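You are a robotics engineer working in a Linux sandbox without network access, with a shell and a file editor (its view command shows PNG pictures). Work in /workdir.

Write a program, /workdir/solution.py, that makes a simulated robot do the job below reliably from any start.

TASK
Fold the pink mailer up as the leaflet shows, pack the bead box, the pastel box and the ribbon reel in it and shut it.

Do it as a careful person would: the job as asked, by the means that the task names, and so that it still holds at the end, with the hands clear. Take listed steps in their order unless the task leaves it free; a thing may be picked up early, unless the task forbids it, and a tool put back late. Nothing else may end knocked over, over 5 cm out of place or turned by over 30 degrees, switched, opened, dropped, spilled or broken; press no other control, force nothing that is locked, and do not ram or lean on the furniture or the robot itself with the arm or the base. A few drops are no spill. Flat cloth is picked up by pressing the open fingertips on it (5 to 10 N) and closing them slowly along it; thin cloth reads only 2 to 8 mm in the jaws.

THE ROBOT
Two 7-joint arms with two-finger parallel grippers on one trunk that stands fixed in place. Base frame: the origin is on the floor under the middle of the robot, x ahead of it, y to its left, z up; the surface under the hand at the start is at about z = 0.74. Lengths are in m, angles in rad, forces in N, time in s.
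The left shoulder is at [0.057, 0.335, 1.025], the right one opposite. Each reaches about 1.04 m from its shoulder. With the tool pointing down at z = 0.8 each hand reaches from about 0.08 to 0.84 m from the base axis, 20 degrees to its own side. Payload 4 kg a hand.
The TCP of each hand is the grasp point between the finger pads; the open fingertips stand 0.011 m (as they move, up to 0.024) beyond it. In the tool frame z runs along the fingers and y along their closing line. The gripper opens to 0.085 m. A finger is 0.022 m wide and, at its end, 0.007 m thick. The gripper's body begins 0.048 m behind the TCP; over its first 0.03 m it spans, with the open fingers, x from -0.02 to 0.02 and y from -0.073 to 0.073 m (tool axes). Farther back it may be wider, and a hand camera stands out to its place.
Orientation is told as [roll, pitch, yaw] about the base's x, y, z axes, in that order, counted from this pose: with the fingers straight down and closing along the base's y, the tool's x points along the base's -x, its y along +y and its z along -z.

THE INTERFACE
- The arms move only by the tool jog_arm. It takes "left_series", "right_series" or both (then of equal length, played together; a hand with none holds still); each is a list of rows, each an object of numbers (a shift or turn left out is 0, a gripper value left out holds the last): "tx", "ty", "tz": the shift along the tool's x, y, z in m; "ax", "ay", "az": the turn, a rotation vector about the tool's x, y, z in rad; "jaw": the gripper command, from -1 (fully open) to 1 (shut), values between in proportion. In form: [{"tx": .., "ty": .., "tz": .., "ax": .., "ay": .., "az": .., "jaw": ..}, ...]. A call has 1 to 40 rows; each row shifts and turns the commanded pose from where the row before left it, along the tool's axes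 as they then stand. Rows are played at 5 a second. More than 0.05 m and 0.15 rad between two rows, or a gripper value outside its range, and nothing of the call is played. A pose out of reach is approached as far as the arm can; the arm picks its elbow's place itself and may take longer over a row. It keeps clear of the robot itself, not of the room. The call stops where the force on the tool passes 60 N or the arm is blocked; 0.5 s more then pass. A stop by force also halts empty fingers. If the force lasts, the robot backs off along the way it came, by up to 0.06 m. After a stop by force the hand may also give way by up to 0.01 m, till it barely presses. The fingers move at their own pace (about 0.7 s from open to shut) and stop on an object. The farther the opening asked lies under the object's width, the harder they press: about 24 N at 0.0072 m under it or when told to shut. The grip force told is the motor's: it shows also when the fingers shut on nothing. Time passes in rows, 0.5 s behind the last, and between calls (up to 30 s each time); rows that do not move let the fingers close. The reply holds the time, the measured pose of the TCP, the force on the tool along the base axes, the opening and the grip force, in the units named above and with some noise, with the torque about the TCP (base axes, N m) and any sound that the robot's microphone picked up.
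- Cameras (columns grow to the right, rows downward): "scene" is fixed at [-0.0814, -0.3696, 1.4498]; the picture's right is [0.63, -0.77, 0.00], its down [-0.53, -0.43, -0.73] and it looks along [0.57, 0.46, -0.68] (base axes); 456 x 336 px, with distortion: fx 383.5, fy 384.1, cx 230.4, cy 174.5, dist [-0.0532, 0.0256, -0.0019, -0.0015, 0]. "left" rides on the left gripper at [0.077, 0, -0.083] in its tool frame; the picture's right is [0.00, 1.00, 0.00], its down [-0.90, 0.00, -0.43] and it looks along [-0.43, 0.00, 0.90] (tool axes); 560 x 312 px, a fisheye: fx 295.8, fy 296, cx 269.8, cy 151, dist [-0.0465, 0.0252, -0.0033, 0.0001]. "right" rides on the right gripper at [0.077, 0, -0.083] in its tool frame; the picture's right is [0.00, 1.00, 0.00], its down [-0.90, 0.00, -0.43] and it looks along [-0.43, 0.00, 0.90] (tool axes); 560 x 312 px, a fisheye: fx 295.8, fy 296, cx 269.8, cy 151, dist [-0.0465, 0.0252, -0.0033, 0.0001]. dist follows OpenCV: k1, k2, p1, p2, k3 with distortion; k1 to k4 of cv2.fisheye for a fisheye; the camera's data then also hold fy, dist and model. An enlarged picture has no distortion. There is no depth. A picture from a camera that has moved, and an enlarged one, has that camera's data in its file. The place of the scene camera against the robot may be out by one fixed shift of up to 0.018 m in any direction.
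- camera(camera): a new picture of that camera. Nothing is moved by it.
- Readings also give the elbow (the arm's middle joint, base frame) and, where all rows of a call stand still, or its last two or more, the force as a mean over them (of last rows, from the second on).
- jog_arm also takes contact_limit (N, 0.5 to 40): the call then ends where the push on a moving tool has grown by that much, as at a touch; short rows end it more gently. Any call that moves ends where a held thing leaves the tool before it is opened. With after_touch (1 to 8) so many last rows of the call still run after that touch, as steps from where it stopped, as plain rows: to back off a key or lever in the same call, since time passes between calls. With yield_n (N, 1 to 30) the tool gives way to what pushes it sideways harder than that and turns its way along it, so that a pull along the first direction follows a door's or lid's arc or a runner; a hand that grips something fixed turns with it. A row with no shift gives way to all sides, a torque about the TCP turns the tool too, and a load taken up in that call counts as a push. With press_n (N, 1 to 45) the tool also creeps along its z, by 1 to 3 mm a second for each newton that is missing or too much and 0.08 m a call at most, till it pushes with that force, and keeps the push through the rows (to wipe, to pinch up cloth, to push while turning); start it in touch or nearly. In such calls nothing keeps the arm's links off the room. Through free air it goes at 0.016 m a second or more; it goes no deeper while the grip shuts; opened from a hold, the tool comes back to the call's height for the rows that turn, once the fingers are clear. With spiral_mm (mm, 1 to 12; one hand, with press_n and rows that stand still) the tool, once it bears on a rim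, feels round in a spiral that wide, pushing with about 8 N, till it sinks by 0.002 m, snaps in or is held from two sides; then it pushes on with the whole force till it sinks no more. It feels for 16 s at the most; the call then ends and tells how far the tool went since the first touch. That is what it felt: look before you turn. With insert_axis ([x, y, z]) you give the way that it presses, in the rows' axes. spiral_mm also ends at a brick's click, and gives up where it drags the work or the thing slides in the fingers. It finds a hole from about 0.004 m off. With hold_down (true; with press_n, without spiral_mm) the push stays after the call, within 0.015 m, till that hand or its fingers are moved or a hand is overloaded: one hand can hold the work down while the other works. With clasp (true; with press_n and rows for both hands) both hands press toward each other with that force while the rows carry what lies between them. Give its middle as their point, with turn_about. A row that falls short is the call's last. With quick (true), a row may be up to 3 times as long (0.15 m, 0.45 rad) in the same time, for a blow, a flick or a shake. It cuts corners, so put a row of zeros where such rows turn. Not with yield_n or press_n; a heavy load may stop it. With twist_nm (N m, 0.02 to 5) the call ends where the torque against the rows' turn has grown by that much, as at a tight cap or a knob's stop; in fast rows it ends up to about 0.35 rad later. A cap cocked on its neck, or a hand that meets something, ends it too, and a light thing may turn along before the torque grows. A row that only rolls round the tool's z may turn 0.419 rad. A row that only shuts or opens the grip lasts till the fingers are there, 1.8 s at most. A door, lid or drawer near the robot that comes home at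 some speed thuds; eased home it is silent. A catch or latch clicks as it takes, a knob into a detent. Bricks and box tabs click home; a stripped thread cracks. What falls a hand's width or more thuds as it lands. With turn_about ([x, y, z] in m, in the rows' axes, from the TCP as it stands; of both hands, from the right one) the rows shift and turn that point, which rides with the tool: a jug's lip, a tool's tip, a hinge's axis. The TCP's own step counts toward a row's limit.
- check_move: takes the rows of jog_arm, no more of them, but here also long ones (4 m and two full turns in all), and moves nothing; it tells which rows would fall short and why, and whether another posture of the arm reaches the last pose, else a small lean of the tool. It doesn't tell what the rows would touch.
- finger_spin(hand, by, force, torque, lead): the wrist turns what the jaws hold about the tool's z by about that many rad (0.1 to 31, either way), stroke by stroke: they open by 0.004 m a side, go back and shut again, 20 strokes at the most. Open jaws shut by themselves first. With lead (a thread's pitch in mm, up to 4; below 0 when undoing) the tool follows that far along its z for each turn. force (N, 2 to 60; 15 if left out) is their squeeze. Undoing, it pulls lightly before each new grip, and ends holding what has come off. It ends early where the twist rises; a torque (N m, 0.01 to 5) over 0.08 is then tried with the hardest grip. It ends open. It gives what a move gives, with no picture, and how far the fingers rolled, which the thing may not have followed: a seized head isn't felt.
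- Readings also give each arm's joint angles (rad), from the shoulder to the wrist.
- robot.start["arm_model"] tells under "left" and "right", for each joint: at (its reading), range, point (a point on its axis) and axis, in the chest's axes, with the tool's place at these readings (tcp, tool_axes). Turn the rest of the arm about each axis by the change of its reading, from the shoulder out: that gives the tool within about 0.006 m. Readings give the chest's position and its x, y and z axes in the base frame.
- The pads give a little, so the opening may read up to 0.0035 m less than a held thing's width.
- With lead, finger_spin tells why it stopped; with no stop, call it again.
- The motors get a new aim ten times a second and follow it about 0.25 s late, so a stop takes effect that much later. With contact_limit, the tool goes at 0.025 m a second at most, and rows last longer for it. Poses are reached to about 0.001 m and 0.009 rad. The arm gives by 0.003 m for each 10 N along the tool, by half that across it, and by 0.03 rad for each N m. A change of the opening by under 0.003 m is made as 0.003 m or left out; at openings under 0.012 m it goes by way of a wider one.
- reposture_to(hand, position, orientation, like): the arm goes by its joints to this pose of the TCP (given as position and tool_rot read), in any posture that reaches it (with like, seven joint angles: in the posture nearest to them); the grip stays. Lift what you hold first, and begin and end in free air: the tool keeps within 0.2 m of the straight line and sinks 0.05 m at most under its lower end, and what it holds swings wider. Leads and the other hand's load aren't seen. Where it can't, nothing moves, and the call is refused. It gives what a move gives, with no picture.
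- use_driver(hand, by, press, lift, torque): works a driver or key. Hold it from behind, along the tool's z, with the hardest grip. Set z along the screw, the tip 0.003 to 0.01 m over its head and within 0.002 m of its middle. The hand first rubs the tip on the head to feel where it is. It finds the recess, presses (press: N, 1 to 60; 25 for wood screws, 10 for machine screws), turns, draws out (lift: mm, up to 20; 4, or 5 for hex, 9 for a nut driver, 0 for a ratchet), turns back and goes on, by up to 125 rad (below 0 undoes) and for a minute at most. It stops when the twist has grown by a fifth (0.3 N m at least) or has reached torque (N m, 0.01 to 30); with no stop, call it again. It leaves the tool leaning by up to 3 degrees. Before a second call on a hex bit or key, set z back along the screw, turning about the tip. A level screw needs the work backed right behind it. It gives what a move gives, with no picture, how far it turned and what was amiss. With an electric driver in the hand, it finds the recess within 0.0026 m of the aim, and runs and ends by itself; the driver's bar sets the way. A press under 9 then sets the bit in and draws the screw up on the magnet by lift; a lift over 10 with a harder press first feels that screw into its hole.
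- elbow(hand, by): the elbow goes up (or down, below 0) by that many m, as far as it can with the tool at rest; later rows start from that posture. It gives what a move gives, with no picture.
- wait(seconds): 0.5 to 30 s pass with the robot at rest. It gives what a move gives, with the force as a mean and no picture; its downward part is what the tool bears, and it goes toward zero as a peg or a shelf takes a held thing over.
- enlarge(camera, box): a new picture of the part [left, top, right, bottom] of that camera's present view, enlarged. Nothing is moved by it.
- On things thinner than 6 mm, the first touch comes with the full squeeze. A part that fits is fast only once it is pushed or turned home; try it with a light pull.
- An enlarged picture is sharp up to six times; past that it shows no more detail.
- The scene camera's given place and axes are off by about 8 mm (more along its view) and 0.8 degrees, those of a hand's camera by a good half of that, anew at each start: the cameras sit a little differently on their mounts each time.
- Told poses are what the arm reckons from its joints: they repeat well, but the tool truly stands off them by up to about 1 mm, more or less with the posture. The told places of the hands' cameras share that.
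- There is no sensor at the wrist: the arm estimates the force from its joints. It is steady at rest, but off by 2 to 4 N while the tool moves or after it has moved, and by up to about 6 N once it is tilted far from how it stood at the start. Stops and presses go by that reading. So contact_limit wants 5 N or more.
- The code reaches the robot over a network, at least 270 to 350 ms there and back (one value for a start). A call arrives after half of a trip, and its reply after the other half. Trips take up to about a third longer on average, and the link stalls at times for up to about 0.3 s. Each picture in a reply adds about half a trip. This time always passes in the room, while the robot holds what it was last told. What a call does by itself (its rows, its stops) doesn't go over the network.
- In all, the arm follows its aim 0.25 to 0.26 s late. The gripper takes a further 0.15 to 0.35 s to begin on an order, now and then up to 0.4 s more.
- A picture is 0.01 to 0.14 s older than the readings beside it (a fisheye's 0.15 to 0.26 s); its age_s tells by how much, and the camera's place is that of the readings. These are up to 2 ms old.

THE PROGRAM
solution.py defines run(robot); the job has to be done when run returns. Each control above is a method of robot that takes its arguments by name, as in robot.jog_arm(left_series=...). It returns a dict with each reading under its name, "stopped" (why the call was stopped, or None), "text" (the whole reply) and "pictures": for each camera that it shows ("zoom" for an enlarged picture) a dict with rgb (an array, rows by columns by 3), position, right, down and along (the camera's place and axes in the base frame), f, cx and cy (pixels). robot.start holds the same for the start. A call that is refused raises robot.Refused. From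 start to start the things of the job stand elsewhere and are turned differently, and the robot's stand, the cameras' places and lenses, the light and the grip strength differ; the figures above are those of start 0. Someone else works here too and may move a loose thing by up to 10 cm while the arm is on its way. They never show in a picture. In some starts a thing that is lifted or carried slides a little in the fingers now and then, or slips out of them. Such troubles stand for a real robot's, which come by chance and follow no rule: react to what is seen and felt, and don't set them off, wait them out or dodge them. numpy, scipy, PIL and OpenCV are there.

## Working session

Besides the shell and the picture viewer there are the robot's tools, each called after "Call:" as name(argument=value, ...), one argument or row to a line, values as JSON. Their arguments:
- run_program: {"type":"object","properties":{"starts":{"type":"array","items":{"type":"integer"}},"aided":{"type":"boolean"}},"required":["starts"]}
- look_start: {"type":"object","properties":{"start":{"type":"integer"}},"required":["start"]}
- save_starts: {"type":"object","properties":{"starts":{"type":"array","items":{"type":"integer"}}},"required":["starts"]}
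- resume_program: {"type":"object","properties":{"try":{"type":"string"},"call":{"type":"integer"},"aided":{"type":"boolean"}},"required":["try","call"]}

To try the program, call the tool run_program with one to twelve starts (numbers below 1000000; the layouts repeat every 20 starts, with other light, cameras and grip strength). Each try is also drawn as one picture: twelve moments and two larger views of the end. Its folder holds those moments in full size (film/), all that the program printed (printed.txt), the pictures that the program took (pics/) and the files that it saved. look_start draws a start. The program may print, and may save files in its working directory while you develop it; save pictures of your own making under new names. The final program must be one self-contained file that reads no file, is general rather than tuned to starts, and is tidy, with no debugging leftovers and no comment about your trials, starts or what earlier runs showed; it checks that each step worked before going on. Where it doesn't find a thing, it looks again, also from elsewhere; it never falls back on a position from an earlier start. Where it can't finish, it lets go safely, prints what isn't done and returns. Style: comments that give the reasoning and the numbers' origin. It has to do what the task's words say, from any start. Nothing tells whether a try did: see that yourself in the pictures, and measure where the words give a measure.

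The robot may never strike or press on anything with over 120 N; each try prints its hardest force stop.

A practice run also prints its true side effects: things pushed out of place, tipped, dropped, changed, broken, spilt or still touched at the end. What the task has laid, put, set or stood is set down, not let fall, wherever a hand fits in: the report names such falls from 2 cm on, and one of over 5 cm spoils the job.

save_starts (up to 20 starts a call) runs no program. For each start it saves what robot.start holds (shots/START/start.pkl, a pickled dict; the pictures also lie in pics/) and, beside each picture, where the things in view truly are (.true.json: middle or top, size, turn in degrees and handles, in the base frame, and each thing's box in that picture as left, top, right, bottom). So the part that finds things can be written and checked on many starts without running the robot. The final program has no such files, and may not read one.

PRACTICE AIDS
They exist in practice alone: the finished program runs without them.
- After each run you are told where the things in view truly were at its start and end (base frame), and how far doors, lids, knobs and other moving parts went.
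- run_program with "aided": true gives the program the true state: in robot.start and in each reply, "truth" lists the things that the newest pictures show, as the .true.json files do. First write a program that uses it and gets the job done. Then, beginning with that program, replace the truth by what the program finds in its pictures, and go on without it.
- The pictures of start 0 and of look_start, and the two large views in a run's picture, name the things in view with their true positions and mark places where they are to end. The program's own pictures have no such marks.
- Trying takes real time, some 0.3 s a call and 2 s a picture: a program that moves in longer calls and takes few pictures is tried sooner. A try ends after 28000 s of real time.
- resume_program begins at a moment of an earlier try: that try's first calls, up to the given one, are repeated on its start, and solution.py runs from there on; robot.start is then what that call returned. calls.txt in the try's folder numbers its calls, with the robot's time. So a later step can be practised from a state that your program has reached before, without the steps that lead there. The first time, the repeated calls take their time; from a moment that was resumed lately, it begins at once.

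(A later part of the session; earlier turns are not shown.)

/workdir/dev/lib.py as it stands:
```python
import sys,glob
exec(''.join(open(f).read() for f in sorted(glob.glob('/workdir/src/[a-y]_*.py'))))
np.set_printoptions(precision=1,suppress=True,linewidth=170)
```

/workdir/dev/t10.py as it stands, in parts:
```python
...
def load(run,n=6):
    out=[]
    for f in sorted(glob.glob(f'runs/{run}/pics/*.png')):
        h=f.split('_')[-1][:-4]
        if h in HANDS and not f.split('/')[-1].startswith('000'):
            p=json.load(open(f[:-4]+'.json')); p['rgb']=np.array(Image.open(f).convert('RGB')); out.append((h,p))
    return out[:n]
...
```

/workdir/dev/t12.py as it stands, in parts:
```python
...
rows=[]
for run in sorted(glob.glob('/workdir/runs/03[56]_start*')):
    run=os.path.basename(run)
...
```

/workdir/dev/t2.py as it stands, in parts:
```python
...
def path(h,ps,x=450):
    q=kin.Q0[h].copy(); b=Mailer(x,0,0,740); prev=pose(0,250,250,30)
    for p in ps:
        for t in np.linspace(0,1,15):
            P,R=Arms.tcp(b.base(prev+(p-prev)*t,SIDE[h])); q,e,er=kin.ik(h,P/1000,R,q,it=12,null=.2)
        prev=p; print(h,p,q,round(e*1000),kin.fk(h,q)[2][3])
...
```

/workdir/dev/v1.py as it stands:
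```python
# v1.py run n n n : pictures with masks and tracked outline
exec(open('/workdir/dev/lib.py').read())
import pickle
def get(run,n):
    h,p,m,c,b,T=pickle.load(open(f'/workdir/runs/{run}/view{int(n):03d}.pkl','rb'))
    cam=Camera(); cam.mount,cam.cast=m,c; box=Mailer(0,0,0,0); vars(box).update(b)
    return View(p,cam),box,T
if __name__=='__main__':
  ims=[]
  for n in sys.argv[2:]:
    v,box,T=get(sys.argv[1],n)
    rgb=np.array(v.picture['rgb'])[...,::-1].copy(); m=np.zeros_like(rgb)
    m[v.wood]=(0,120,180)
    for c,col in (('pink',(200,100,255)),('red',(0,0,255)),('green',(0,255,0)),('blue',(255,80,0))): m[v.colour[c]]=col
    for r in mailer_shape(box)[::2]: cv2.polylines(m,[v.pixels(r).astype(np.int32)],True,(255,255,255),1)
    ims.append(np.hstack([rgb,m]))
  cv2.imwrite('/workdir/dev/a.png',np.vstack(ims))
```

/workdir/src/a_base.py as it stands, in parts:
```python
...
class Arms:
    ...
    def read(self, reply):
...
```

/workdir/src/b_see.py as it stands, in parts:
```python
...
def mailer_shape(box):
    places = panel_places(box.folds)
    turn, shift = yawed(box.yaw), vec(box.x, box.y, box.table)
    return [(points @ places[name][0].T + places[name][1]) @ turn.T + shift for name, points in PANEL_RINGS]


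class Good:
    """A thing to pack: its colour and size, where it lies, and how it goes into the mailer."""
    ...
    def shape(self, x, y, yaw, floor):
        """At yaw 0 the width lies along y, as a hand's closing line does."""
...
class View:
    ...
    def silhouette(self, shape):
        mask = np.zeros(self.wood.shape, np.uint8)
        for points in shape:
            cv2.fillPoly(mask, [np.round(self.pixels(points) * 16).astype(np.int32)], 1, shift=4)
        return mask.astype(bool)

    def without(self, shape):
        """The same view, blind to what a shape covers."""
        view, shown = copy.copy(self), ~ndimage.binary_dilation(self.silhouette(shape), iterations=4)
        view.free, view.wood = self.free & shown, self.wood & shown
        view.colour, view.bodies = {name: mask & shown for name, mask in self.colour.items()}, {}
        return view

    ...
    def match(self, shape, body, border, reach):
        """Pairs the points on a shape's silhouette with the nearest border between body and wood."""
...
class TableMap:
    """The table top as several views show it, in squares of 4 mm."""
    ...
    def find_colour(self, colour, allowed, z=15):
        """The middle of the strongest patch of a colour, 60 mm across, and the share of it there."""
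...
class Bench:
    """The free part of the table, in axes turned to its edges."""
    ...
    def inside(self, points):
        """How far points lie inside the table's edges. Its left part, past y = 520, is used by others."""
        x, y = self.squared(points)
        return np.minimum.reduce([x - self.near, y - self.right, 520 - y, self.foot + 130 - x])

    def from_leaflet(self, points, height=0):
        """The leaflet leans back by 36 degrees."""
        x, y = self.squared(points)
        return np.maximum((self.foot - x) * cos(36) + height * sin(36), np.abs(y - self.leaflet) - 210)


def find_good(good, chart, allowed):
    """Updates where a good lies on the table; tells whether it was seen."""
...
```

```bash
cd /workdir; sed -i "s/03\[56\]_start/036_start/" dev/t12.py; python3 dev/t12.py
```

```text
036_start0 240 [] med 0.32 0.10 135 blue [0, 0, 0] green [0, 0, 0] red [0, 0, 0]
036_start0 281 ['b'] med 0.32 0.10 125 blue [840, 708, 524] green [32, 24, 8] red [0, 0, 0]
036_start0 294 ['b', 'r'] med 0.32 0.10 113 blue [852, 700, 520] green [40, 24, 8] red [1568, 1492, 1320]
036_start0 296 ['b', 'r'] med 0.33 0.08 131 blue [836, 704, 488] green [44, 24, 8] red [1556, 1476, 1308]
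036_start0 311 ['b', 'r', 'p'] med 0.33 0.08 139 blue [828, 680, 484] green [1552, 1360, 928] red [1540, 1496, 1244]
036_start0 313 ['b', 'r', 'p'] med 0.31 0.09 102 blue [860, 728, 560] green [1324, 1296, 956] red [1572, 1496, 1400]
036_start10 180 [] med 0.26 0.06 157 blue [0, 0, 0] green [0, 0, 0] red [0, 0, 0]
036_start10 193 ['b'] med 0.25 0.07 138 blue [836, 744, 536] green [52, 44, 28] red [8, 8, 0]
036_start10 207 ['b', 'r'] med 0.25 0.07 129 blue [916, 764, 556] green [44, 36, 24] red [1604, 1524, 1352]
036_start10 209 ['b', 'r'] med 0.29 0.04 156 blue [944, 728, 368] green [48, 32, 4] red [1548, 1472, 1208]
036_start10 222 ['b', 'r', 'p'] med 0.28 0.04 141 blue [944, 776, 424] green [1580, 1312, 788] red [1544, 1472, 1260]
036_start10 224 ['b', 'r', 'p'] med 0.25 0.06 116 blue [944, 776, 536] green [1528, 1492, 1200] red [1592, 1532, 1328]
036_start12 174 [] med 0.33 0.05 154 blue [0, 0, 0] green [0, 0, 0] red [0, 0, 0]
036_start12 187 ['b'] med 0.32 0.05 151 blue [948, 736, 548] green [52, 32, 24] red [8, 4, 0]
036_start12 200 ['b', 'r'] med 0.32 0.05 141 blue [936, 700, 556] green [44, 32, 16] red [1552, 1400, 1124]
036_start12 202 ['b', 'r'] med 0.30 0.06 131 blue [968, 744, 452] green [48, 32, 20] red [1572, 1456, 1188]
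036_start12 215 ['b', 'r', 'p'] med 0.30 0.06 130 blue [1056, 836, 520] green [1616, 1316, 1068] red [1616, 1472, 1160]
036_start12 217 ['b', 'r', 'p'] med 0.31 0.04 141 blue [928, 748, 544] green [1408, 1280, 920] red [1568, 1456, 1188]
036_start14 180 [] med 0.32 0.02 140 blue [0, 0, 0] green [0, 0, 0] red [0, 0, 0]
036_start14 193 ['b'] med 0.31 0.02 137 blue [940, 772, 548] green [52, 28, 28] red [8, 4, 0]
036_start14 206 ['b', 'r'] med 0.31 0.02 129 blue [976, 780, 560] green [44, 24, 24] red [1568, 1516, 1332]
036_start14 208 ['b', 'r'] med 0.41 -0.06 136 blue [1020, 804, 604] green [48, 36, 16] red [1624, 1532, 1276]
036_start14 222 ['b', 'r', 'p'] med 0.41 -0.07 125 blue [1104, 928, 656] green [1644, 1400, 1148] red [1612, 1504, 1276]
036_start14 224 ['b', 'r', 'p'] med 0.30 0.01 113 blue [936, 808, 564] green [1460, 1400, 1148] red [1588, 1520, 1332]
036_start18 157 [] med 0.34 0.03 134 blue [0, 0, 0] green [0, 0, 0] red [0, 0, 0]
036_start18 171 ['b'] med 0.33 0.04 118 blue [912, 772, 488] green [52, 44, 24] red [4, 4, 0]
036_start18 184 ['b', 'r'] med 0.33 0.03 112 blue [924, 756, 476] green [48, 44, 20] red [1572, 1488, 1248]
036_start18 186 ['b', 'r'] med 0.30 0.05 146 blue [880, 708, 400] green [52, 32, 20] red [1540, 1496, 1124]
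036_start18 201 ['b', 'r', 'p'] med 0.30 0.05 126 blue [840, 696, 448] green [1576, 1384, 1056] red [1544, 1472, 1172]
036_start18 369 ['b', 'r', 'p'] med 0.31 0.03 102 blue [860, 732, 520] green [1368, 1336, 1084] red [1560, 1504, 1292]
036_start3 180 [] med 0.47 0.07 126 blue [0, 0, 0] green [0, 0, 0] red [0, 0, 0]
036_start3 193 ['b'] med 0.45 0.07 115 blue [756, 640, 472] green [52, 44, 20] red [44, 12, 0]
036_start3 482 ['b', 'r'] med 0.39 0.08 116 blue [688, 632, 480] green [52, 44, 24] red [1648, 1556, 1432]
036_start3 484 ['b', 'r'] med 0.43 0.08 112 blue [800, 656, 476] green [52, 32, 24] red [1656, 1568, 1432]
036_start3 497 ['b', 'r', 'p'] med 0.38 0.06  98 blue [816, 672, 492] green [1408, 1364, 1076] red [1852, 1616, 1448]
036_start3 499 ['b', 'r', 'p'] med 0.35 0.07 102 blue [668, 628, 504] green [1424, 1368, 1016] red [1692, 1584, 1456]
036_start4 157 [] med 0.34 0.02 117 blue [0, 0, 0] green [0, 0, 0] red [0, 0, 0]
036_start4 170 ['b'] med 0.33 0.03 120 blue [996, 840, 568] green [56, 40, 28] red [12, 4, 4]
036_start4 183 ['b', 'r'] med 0.34 0.03 109 blue [1052, 896, 588] green [52, 36, 20] red [1596, 1548, 1348]
036_start4 185 ['b', 'r'] med 0.31 0.02 140 blue [800, 652, 440] green [48, 40, 12] red [1548, 1440, 1168]
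036_start4 199 ['b', 'r', 'p'] med 0.30 0.02 141 blue [908, 728, 468] green [1468, 1264, 824] red [1544, 1456, 1196]
036_start4 201 ['b', 'r', 'p'] med 0.33 0.02 100 blue [1048, 868, 624] green [1528, 1416, 1216] red [1612, 1544, 1344]
036_start7 237 [] med 0.30 0.04 155 blue [0, 0, 0] green [0, 0, 0] red [0, 0, 0]
036_start7 276 ['b'] med 0.29 0.04 158 blue [968, 740, 524] green [48, 32, 24] red [8, 4, 0]
036_start7 289 ['b', 'r'] med 0.30 0.04 127 blue [980, 768, 588] green [48, 24, 20] red [1552, 1508, 1280]
036_start7 291 ['b', 'r'] med 0.29 0.04 158 blue [984, 800, 444] green [52, 40, 20] red [1576, 1504, 1252]
036_start7 305 ['b', 'r', 'p'] med 0.28 0.03 148 blue [984, 792, 540] green [1568, 1388, 1136] red [1568, 1476, 1200]
```

```bash
cd /workdir; cat > dev/t13.py <<'E'
exec(open('/workdir/dev/v1.py').read().split("if __name__")[0])
import os
res={}
for run in sorted(glob.glob('/workdir/runs/036_start*')):
    run=os.path.basename(run)
    states=sorted(glob.glob(f'/workdir/runs/{run}/state*.pkl'))
    S0=pickle.load(open(states[0],'rb')); bench=Bench(**S0['bench'])
    fs=sorted(glob.glob(f'/workdir/runs/{run}/view*.pkl'))
    for f in fs[:50]:
        n=f[-7:-4]
        v,box,T=get(run,n)
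        if os.path.exists(f'/workdir/runs/{run}/state{n}.pkl'): vars(box).update(pickle.load(open(f'/workdir/runs/{run}/state{n}.pkl','rb'))['box'])
        elif v.eye[2]>1100: continue
        w=v.without(mailer_shape(box))
        chart=TableMap([w],box.table)
        allowed=(bench.inside(chart.points)>-10)&(bench.from_leaflet(chart.points)>0)
        for g in [Good("bead box","blue",56,42,(24,42)),Good("ribbon reel","red",50,50,(27,-29),round_=True),Good("pastel box","green",40,70,(-28,-10))]:
            place,share=chart.find_colour(g.colour,allowed)
            if not find_good(g,chart,allowed): continue
            err=np.linalg.norm(g.place-np.array(T[g.name]['centre'][:2])*1e3)
            sil=w.silhouette(g.shape(*g.place,g.yaw,box.table))
            rim=ndimage.binary_dilation(sil,iterations=7)&~ndimage.binary_dilation(sil,iterations=3)&w.free
            res.setdefault((g.name,err<15),[]).append((share,w.colour[g.colour][sil].mean(),w.wood[rim].mean(),g.fit,err,run[9:],n))
for k,r in sorted(res.items()):
    a=np.array([x[:5] for x in r],float); print(k,len(r))
    with np.printoptions(precision=2):
        if k[1]: print(np.percentile(a,[0,3,10,50,100],axis=0))
        else:
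            for x in r: print('   ',np.array(x[:5],float),x[5:])
E
time python3 dev/t13.py
```

```text
('bead box', np.True_) 99
[[0.07 0.16 0.86 0.58 0.13]
 [0.14 0.19 0.93 0.68 0.42]
 [0.19 0.23 1.   0.83 0.62]
 [0.25 0.29 1.   0.9  2.79]
 [0.37 0.38 1.   1.   7.19]]
('pastel box', np.False_) 22
    [  0.06   0.06   0.37   0.63 767.92] ('10', '183')
    [  0.06   0.05   0.38   0.65 480.93] ('10', '224')
    [  0.05   0.05   0.38   0.64 482.41] ('10', '238')
    [  0.03   0.02   0.38   0.64 619.76] ('12', '233')
    [  0.03   0.02   0.33   0.83 556.44] ('12', '242')
    [  0.02   0.02   0.48   0.84 570.89] ('12', '257')
    [  0.03   0.02   0.33   0.98 562.93] ('12', '272')
    [  0.02   0.02   0.34   0.96 559.13] ('12', '278')
    [  0.04   0.02   0.3    0.86 795.41] ('14', '183')
    [  0.05   0.03   0.28   0.97 782.57] ('14', '196')
    [  0.03   0.02   0.44   0.6  479.  ] ('14', '224')
    [  0.02   0.02   0.33   1.   584.66] ('14', '238')
    [  0.02   0.02   0.32   0.98 546.72] ('14', '240')
    [  0.02   0.01   0.32   1.   504.61] ('18', '201')
    [  0.02   0.01   0.36   0.73 712.3 ] ('4', '160')
    [  0.03   0.01   0.32   1.   423.52] ('4', '201')
    [  0.02   0.01   0.36   0.62 358.83] ('4', '262')
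    [  0.02   0.01   0.38   0.64 340.17] ('4', '268')
    [  0.05   0.02   0.37   0.76 667.03] ('7', '240')
    [  0.06   0.02   0.36   0.77 654.62] ('7', '251')
    [  0.06   0.03   0.38   0.56 646.55] ('7', '279')
    [  0.04   0.03   0.38   0.65 436.06] ('7', '305')
('pastel box', np.True_) 125
[[ 0.22  0.22  0.71  0.56  0.18]
 [ 0.23  0.29  0.77  0.69  0.45]
 [ 0.26  0.31  0.89  0.73  0.7 ]
 [ 0.34  0.42  1.    0.93  1.72]
 [ 0.48  0.52  1.    1.   14.61]]
('ribbon reel', np.True_) 120
[[0.05 0.49 0.74 0.66 0.2 ]
 [0.27 0.56 0.94 0.74 0.41]
 [0.42 0.6  0.96 0.79 0.65]
 [0.48 0.64 1.   0.83 1.83]
 [0.62 0.85 1.   0.98 5.67]]
real	0m47.619s
user	0m47.214s
sys	0m0.365s
```

```bash
cd /workdir; head -32 runs/036_start7/notes.txt | cut -c1-200; cat > dev/lg.py <<'E'
import sys,re
run,hand,a,b=sys.argv[1],sys.argv[2],int(sys.argv[3]),int(sys.argv[4])
L=open(f'/workdir/runs/{run}/log.txt').read().split('\n')
for i,l in enumerate(L):
    m=re.match(r'(\d+) t=',l)
    if m and a<=int(m.group(1))<=b:
        parts=l.split(' | ')
        p=parts[0] if hand=='L' else parts[1]
        p=re.sub(r' q \[.*','',p); p=re.sub(r'^\d+ t=\S+ ','',p)
        print(m.group(1),re.sub(r'\s+',' ',p),'|',' '.join(parts[2:]),'|',L[i+1].strip()[:70])
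E
python3 dev/lg.py 036_start7 R 147 155;python3 dev/lg.py 036_start7 R 172 180; python3 dev/lg.py 036_start7 R 197 205; python3 dev/lg.py 036_start3 R 139 147
```

```text
#12 survey share 0.95 fitting 1782 table 740.5 t=20.1 fL -0,0,0 fR 2,1,-0 | M 489,45,0 y-10 t0 | 
#12 plan [511.  20.] [511.  20.] ['pastel box'] t=20.1 fL -0,0,0 fR 2,1,-0 | M 489,45,0 y-10 t0 | 
#14 look [490.   44.1  -9.5] misfit 0.002 t=None fL -1,1,1 fR 0,0,2 | M 489,45,0 y-10 t0 |  || 
#17 pastel box at [669.5 196.7] yaw 116 fit 1.00 t=None fL -0,-2,-0 fR -0,1,-0 | M 489,45,0 y-10 t0 |  || true [671. 197. 748.] -154.0
#20 gripped 39.9 t=39.4 fL 0,-1,-0 fR -1,1,0 | M 489,45,0 y-10 t0 | 
#23 set down 1.1 t=43.7 fL -1,0,1 fR -1,1,0 | M 489,45,0 y-10 t0 | 
#28 look [490.8  44.1  -9.6] misfit 0.002 t=None fL -2,-0,-1 fR 1,1,1 | M 489,45,0 y-10 t0 |  || 
#36 look [513.   19.9  -0.3] misfit 0.008 t=None fL 0,1,-1 fR 1,0,1 | M 512,20,0 y0 t0 |  || 
#42 bite 11.3 braced 13.4 t=86.1 fL -14,1,6 fR -1,-2,26 | M 517,22,0 y0 t0 | 
#43 lift braced 15.8 t=89.1 fL -17,2,3 fR 3,-0,27 | M 519,22,0 y0 t0 | FW31
#46 lift braced 4.9 t=94.0 fL -6,1,-1 fR 2,-0,27 | M 519,22,0 y0 t0 | FW44
#53 look [521.4  21.5  -0.3] misfit 0.010 t=None fL -2,-1,-1 fR 1,1,1 | M 519,22,0 y0 t0 | FW82 || F82
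#59 lifted t=133.2 fL -0,1,-2 fR -3,0,-1 | M 518,14,110 y0 t30 | FW73
#61 lowered t=137.3 fL -1,2,-4 fR -1,-1,0 | M 520,22,11 y0 t10 | BW3 FW100
#67 100 t=150.9 fL 2,0,-3 fR -2,-4,21 | M 521,21,0 y-2 t0 | BW92 FW81 LID10
#81 short 0.7 t=177.5 fL -0,0,12 fR -6,-4,20 | M 521,21,0 y-1 t0 | BW149 FW81 LBE-29 RBE-29
#86 look [521.7  20.2  -1.2] misfit 0.007 t=None fL -0,0,0 fR -0,1,0 | M 521,21,1 y-1 t0 | BW88 FW81 LBE-12 RBE-12 || F83 B89 LBE-14 RBE-13
#94 ears t=221.6 fL 0,-0,-0 fR -1,1,4 | M 521,22,1 y-1 t0 | BW78 LBE84 RBE-12
#99 look [522.5  20.8  -1. ] misfit 0.084 t=None fL -0,-0,-1 fR -1,1,1 | M 521,21,0 y-1 t0 | BW78 FW82 LBE84 RBE-12 || F84 B91 LFE84 LBE82 RBE-15
#101 look [521.5  21.3  -0.9] misfit 0.126 t=None fL 0,0,2 fR 1,1,1 | M 521,21,0 y-1 t0 | BW78 FW82 LBE84 RBE-12 || F83 B90 LFE84 LBE82 RBE-16
#112 far look [522.   20.9  -1. ] misfit 0.232 t=263.3 fL -1,0,2 fR -0,1,-1 | M 521,21,0 y-1 t0 | BW78 FW82 LBE84 RBE-12 || F84 B90 LFE87 LBE82 RBE-19
#112 trouble: the mailer is not as it was left t=263.3 fL -1,0,2 fR -0,1,-1 | M 521,21,0 y-1 t0 | BW78 FW82 LBE84 RBE-12
#115 look [522.2  21.8  -0.9] misfit 0.008 t=None fL -1,-0,-0 fR 0,-0,1 | M 521,21,0 y-1 t0 | BW78 FW82 LBE84 RBE-12 || F83 B79 LFE84 LBE89 RBE-12
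#123 ears t=299.9 fL 0,1,-0 fR -1,-1,-1 | M 523,22,1 y-1 t0 | BW80 LBE84 RBE80 RFE85
#128 look [522.9  22.   -0.8] misfit 0.009 t=None fL -2,0,0 fR -1,1,1 | M 523,22,0 y-1 t0 | BW80 FW82 LBE84 RBE80 RFE85 || F84 B80 LFE88 LBE91 RFE81 RBE87
#133 upright t=331.8 fL -2,0,-1 fR -1,-2,0 | M 524,22,1 y-1 t0 | BW87 LBE84 RBE80 RFE85
#137 under t=338.1 fL -0,-1,2 fR -3,-2,-1 | M 523,22,1 y-1 t0 | BW84 LBE84 RBE80 RFE85 RIW8 ROW18 RWT8
#140 95 t=348.4 fL -2,1,-0 fR -1,0,3 | M 523,22,1 y-1 t0 | BW82 LBE84 RIW30 RWT66
#149 shut gap 9.2 t=361.9 fL -2,2,3 fR 0,1,-4 | M 524,21,3 y-1 t1 | BW85 LBE84 RIW111 RWT69
#153 eased t=371.5 fL 0,-0,1 fR 1,1,0 | M 523,22,1 y-1 t0 | BW85 LBE84 RIW108 RWT70
#154 pressed t=373.6 fL -0,1,-0 fR -1,1,3 | M 523,23,1 y-1 t0 | BW85 LBE84 RIW107 RWT70
#158 look [522.7  22.4  -0.6] misfit 0.004 t=None fL -1,0,-0 fR -1,2,1 | M 523,22,0 y-1 t0 | BW85 LBE84 RIW107 RWT70 || F89 B85 LFE87 LBE93 RFE81 RBE83
147 R aim [513.6 -63.4 769. -0.8 -0. -2. 20.4] off [ 0.6 0.4 -0.2 -0.1 0.1 -0. 1.2] f [ 0.2 2.1 -0.2] | M 524,21,2 y-1 t1 BW86 LBE84 RIW66 RWT96 | 
148 R aim [513.6 -66.8 773. -0.8 -0. -2. 13.6] off [ 0.4 0.5 -0.5 -0.1 -0. -0.1 4. ] f [ 0.2 2.3 -1.6] | M 524,19,3 y-1 t1 BW86 LBE84 RIW84 RWT83 | 
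149 R aim [513.6 -67.8 777.5 -0.8 0. 0. 0. ] off [ 1.2 -1. -2.4 -0.1 -0.2 0.8 9.2] f [ 0. 1. -4.5] | M 524,21,3 y-1 t1 BW85 LBE84 RIW111 RWT69 | 
150 R aim [513.6 -67.8 768.5 -0.8 0. 0. 0. ] off [0.7 0.1 1.7 0. 0.3 0.1 9.2] f [0.2 1. 3.9] | M 524,23,1 y-1 t0 BW85 LBE84 RIW111 RWT70 | 
151 R aim [513.6 -67.8 759.5 -0.8 0. 0. 0. ] off [ 0.7 0.3 10.7 0. 0.1 0.2 9.2] f [-3.1 -2.5 20.7] | M 523,23,0 y-1 t0 BW85 LBE84 RIW110 RWT70 | 
152 R aim [513.6 -67.8 752.5 -0.8 0. 0. 13. ] off [ 0.2 -0.1 -0.1 0. 0.1 0.1 0.2] f [ 0.7 1.7 -0.4] | M 523,22,1 y-1 t0 BW85 LBE84 RIW108 RWT70 | 
153 R aim [513.6 -67.8 817.5 -0.8 0. 0. 0. ] off [ 0.3 -0.7 -0.1 0. -0.1 0.1 0. ] f [0.8 0.8 0.4] | M 523,22,1 y-1 t0 BW85 LBE84 RIW108 RWT70 | 
154 R aim [513.6 -67.8 795.5 -0.8 0. 0. 0. ] off [-0. 0.1 12.4 0. -0.1 0.1 0. ] f [-1.1 1. 2.6] | M 523,23,1 y-1 t0 BW85 LBE84 RIW107 RWT70 | stopped in row 6 (right hand): the force on the tool changed by as muc
155 R aim [513.5 -67.7 867.9 -0.8 -0.1 0.1 0. ] off [ 0. -0.3 0.1 0. -0. -0.1 0. ] f [ 0.2 -0.6 1.2] | M 523,22,1 y-1 t0 BW85 LBE84 RIW107 RWT70 | 
172 R aim [513.7 -63.1 769. -0.6 -0. -2. 20.4] off [ 0.1 0.8 0.5 -0.2 -0.2 -0.1 0.4] f [ 0.7 -0.2 -0.6] | M 523,22,1 y0 t0 BW91 LBE83 RIW106 RWT70 | 
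173 R aim [513.7 -66.5 773. -0.6 -0. -2. 13.6] off [ 0.6 0.5 0.4 -0.2 -0.1 0.2 0.1] f [ 0.2 0.5 -0.3] | M 523,22,1 y0 t0 BW91 LBE83 RIW106 RWT70 | 
174 R aim [513.7 -67.5 777.5 -0.6 0. 0. 0. ] off [ 0.6 -0.3 -1.6 -0.1 -0.1 0.4 9.2] f [ 0.5 -0.1 -4.4] | M 524,22,2 y0 t1 BW91 LBE83 RIW111 RWT69 | 
175 R aim [513.7 -67.5 768.5 -0.6 0. 0. 0. ] off [ 0.1 0.4 5. 0.1 -0.2 0.1 9.2] f [-1.7 -2.7 7.8] | M 524,23,1 y0 t0 BW91 LBE83 RIW111 RWT69 | 
176 R aim [513.7 -67.5 759.5 -0.6 0. 0. 0. ] off [ 0.2 0.4 13.9 0.1 -0.2 0.2 9.2] f [-5.8 -6.1 24.4] | M 524,23,1 y0 t0 BW91 LBE83 RIW110 RWT70 | 
177 R aim [513.7 -67.5 752.5 -0.6 0. 0. 13. ] off [ 0.2 0.7 0.6 0.1 -0.1 0. 0.2] f [0.3 3.6 3.5] | M 523,22,1 y-1 t0 BW91 LBE83 RIW106 RWT70 | 
178 R aim [513.7 -67.5 817.5 -0.6 0. 0. 0. ] off [0.2 0.3 0.2 0.1 0. 0.3 0. ] f [-0.1 1.1 0.9] | M 523,22,1 y0 t0 BW91 LBE83 RIW106 RWT70 | 
179 R aim [513.7 -67.5 795.5 -0.6 0. 0. 0. ] off [ 0.1 0. 12.7 -0. -0.1 0.2 0. ] f [ 0.3 -0.3 2.3] | M 523,23,1 y0 t0 BW91 LBE83 RIW106 RWT70 | stopped in row 6 (right hand): the force on the tool changed by as muc
180 R aim [513.7 -67.5 868.2 -0.7 -0.1 0.2 0. ] off [ 0.6 0.2 -0.8 0. -0. -0.1 0. ] f [0.5 0.7 0.4] | M 523,23,1 y-1 t0 BW91 LBE83 RIW105 RWT70 | 
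197 R aim [513.3 -63.3 769. -0.4 -0. -2. 20.4] off [ 0.4 -0. -0.1 0. 0.2 -0. 0.4] f [-0.2 -0.9 1.4] | M 523,22,1 y0 t0 BW83 LBE83 RWT69 | 
198 R aim [513.3 -66.7 773. -0.4 -0. -2. 13.6] off [ 0.6 0.3 -0.7 -0.1 -0.1 0.1 0.1] f [ 1.1 1.6 -0.5] | M 523,22,2 y-1 t1 BW83 LBE83 RIW100 RWT73 | 
199 R aim [513.3 -67.7 777.5 -0.4 0. 0. 0. ] off [ 0.6 -0.8 -2.1 -0.1 -0.4 0.5 9.2] f [ 0.8 0.6 -5. ] | M 523,21,4 y0 t1 BW83 LBE83 RIW110 RWT70 | 
200 R aim [513.3 -67.7 768.5 -0.4 0. 0. 0. ] off [ 1. 0. 2.6 0. -0.1 0.1 9.2] f [-1. -0.7 5. ] | M 523,23,1 y0 t0 BW83 LBE83 RIW110 RWT70 | 
201 R aim [513.3 -67.7 759.5 -0.4 0. 0. 0. ] off [ 0.9 0.2 11.6 0. -0.1 0.3 9.2] f [-5.4 -4. 21.8] | M 523,23,1 y0 t0 BW83 LBE83 RIW110 RWT70 | 
202 R aim [513.3 -67.7 752.5 -0.4 0. 0. 13. ] off [ 0.2 0.1 -0.8 0.1 0.1 0.3 0.2] f [ 0.4 0. -0.4] | M 523,22,1 y0 t0 BW83 LBE83 RIW107 RWT72 | 
203 R aim [513.3 -67.7 817.5 -0.4 0. 0. 0. ] off [ 0.2 -0. -0.4 0.1 -0.2 0.2 0. ] f [0. 0.1 2. ] | M 523,23,1 y0 t0 BW83 LBE83 RIW106 RWT73 | 
204 R aim [513.3 -67.7 795.5 -0.4 -0. 0. 0. ] off [ 1.3 0.6 11.7 0. -0.1 -0.1 0. ] f [0.4 0.2 2.5] | M 522,23,1 y0 t0 BW83 LBE83 RIW99 RWT80 | heard: click, click / stopped in row 6 (right hand): the force on the 
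205 R aim [514.5 -67.1 867.2 -0.4 -0.1 -0.1 0. ] off [-0.5 -0.8 -0.9 0. -0.1 -0.1 0. ] f [-0.4 1.7 0. ] | M 522,23,1 y0 t0 BW83 LBE83 RIW99 RWT80 | 
139 R aim [446.3 -85.9 768.2 -0.3 -0. -2. 20.4] off [ 0.3 0.3 -1.4 -0.2 -0.2 -0.1 1.6] f [-1.2 4.5 -0.3] | M 455,-1,1 y-1 t0 BW86 LBE81 LFE84 RIW64 RWT98 | 
140 R aim [446.3 -89.3 772.3 -0.3 -0. -2. 13.6] off [-0.2 0.7 -1.6 -0.3 -0. -0. 4.9] f [ 0.1 5.2 -1.9] | M 455,-3,2 y-1 t1 BW86 LBE81 LFE84 RIW82 RWT85 | 
141 R aim [446.3 -90.3 776.8 -0.3 0. 0. 0. ] off [ 0.9 -1. -2.5 -0.2 -0.4 0.6 9.5] f [ 0.8 0.1 -4.7] | M 456,-2,3 y-1 t1 BW86 LBE81 LFE84 RIW110 RWT70 | 
142 R aim [446.3 -90.3 767.8 -0.3 0. 0. 0. ] off [ 1.1 -0. 2.5 -0.2 0.3 0.1 9.1] f [-0.7 0.7 8.5] | M 455,0,0 y-1 t0 BW86 LBE81 LFE84 RIW109 RWT71 | 
143 R aim [446.3 -90.3 758.8 -0.3 0. 0. 0. ] off [ 1.2 0.2 11.3 -0.2 -0.2 0.2 9.1] f [-4.6 -2.3 25.3] | M 455,0,0 y-1 t0 BW86 LBE81 LFE84 RIW108 RWT72 | 
144 R aim [446.3 -90.3 751.8 -0.3 0. 0. 13. ] off [ 0.6 -0.8 0.1 -0.2 -0.2 0.1 0.3] f [-0.7 0.7 -0.7] | M 455,0,0 y-1 t0 BW86 LBE81 LFE84 RIW101 RWT78 | 
145 R aim [446.3 -90.3 816.8 -0.3 0. 0. 0. ] off [ 0.1 -0.7 0.3 -0.2 -0.1 0.4 0. ] f [0.7 0.5 0.9] | M 455,0,1 y-1 t0 BW86 LBE81 LFE84 RIW101 RWT78 | 
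146 R aim [446.3 -90.3 794.8 -0.3 0. 0. 0. ] off [ 1. 0.3 11.6 -0.2 0. 0.4 0. ] f [-0.2 -0.1 1.8] | M 454,0,1 y-1 t0 BW86 LBE81 LFE84 | heard: click, click / stopped in row 6 (right hand): the force on the 
147 R aim [447.3 -90. 866.4 -0.5 0. 0.4 0. ] off [-0.8 -1.1 -0.3 -0. -0.1 0. 0. ] f [-1.2 0. -0.3] | M 454,0,1 y-1 t0 BW86 LBE81 LFE84 | 
```

```bash
cd /workdir; python3 dev/v1.py 036_start3 497 150 515; for s in 0 3 4 7 10 12 14 18; do echo -n "$s: "; grep -o 'misfit [0-9.]*' runs/036_start$s/notes.txt | awk '$2>0.012{printf "%s ", $2}'; echo; done
```

```text
0: 0.043 0.025 0.041 0.026 0.058 0.052 0.047 0.046 0.051 0.050 0.049 0.050 0.062 0.064 0.055 
3: 0.033 0.025 0.050 0.032 0.068 0.028 0.030 0.027 0.031 0.027 0.029 0.028 0.026 0.079 0.093 0.030 0.038 
4: 
7: 0.084 0.126 0.232 
10: 0.050 0.025 0.047 0.031 0.083 0.055 0.060 0.062 0.060 0.091 0.094 0.064 0.013 0.021 
12: 
14: 0.036 0.023 0.014 0.013 
18: 0.080 
```

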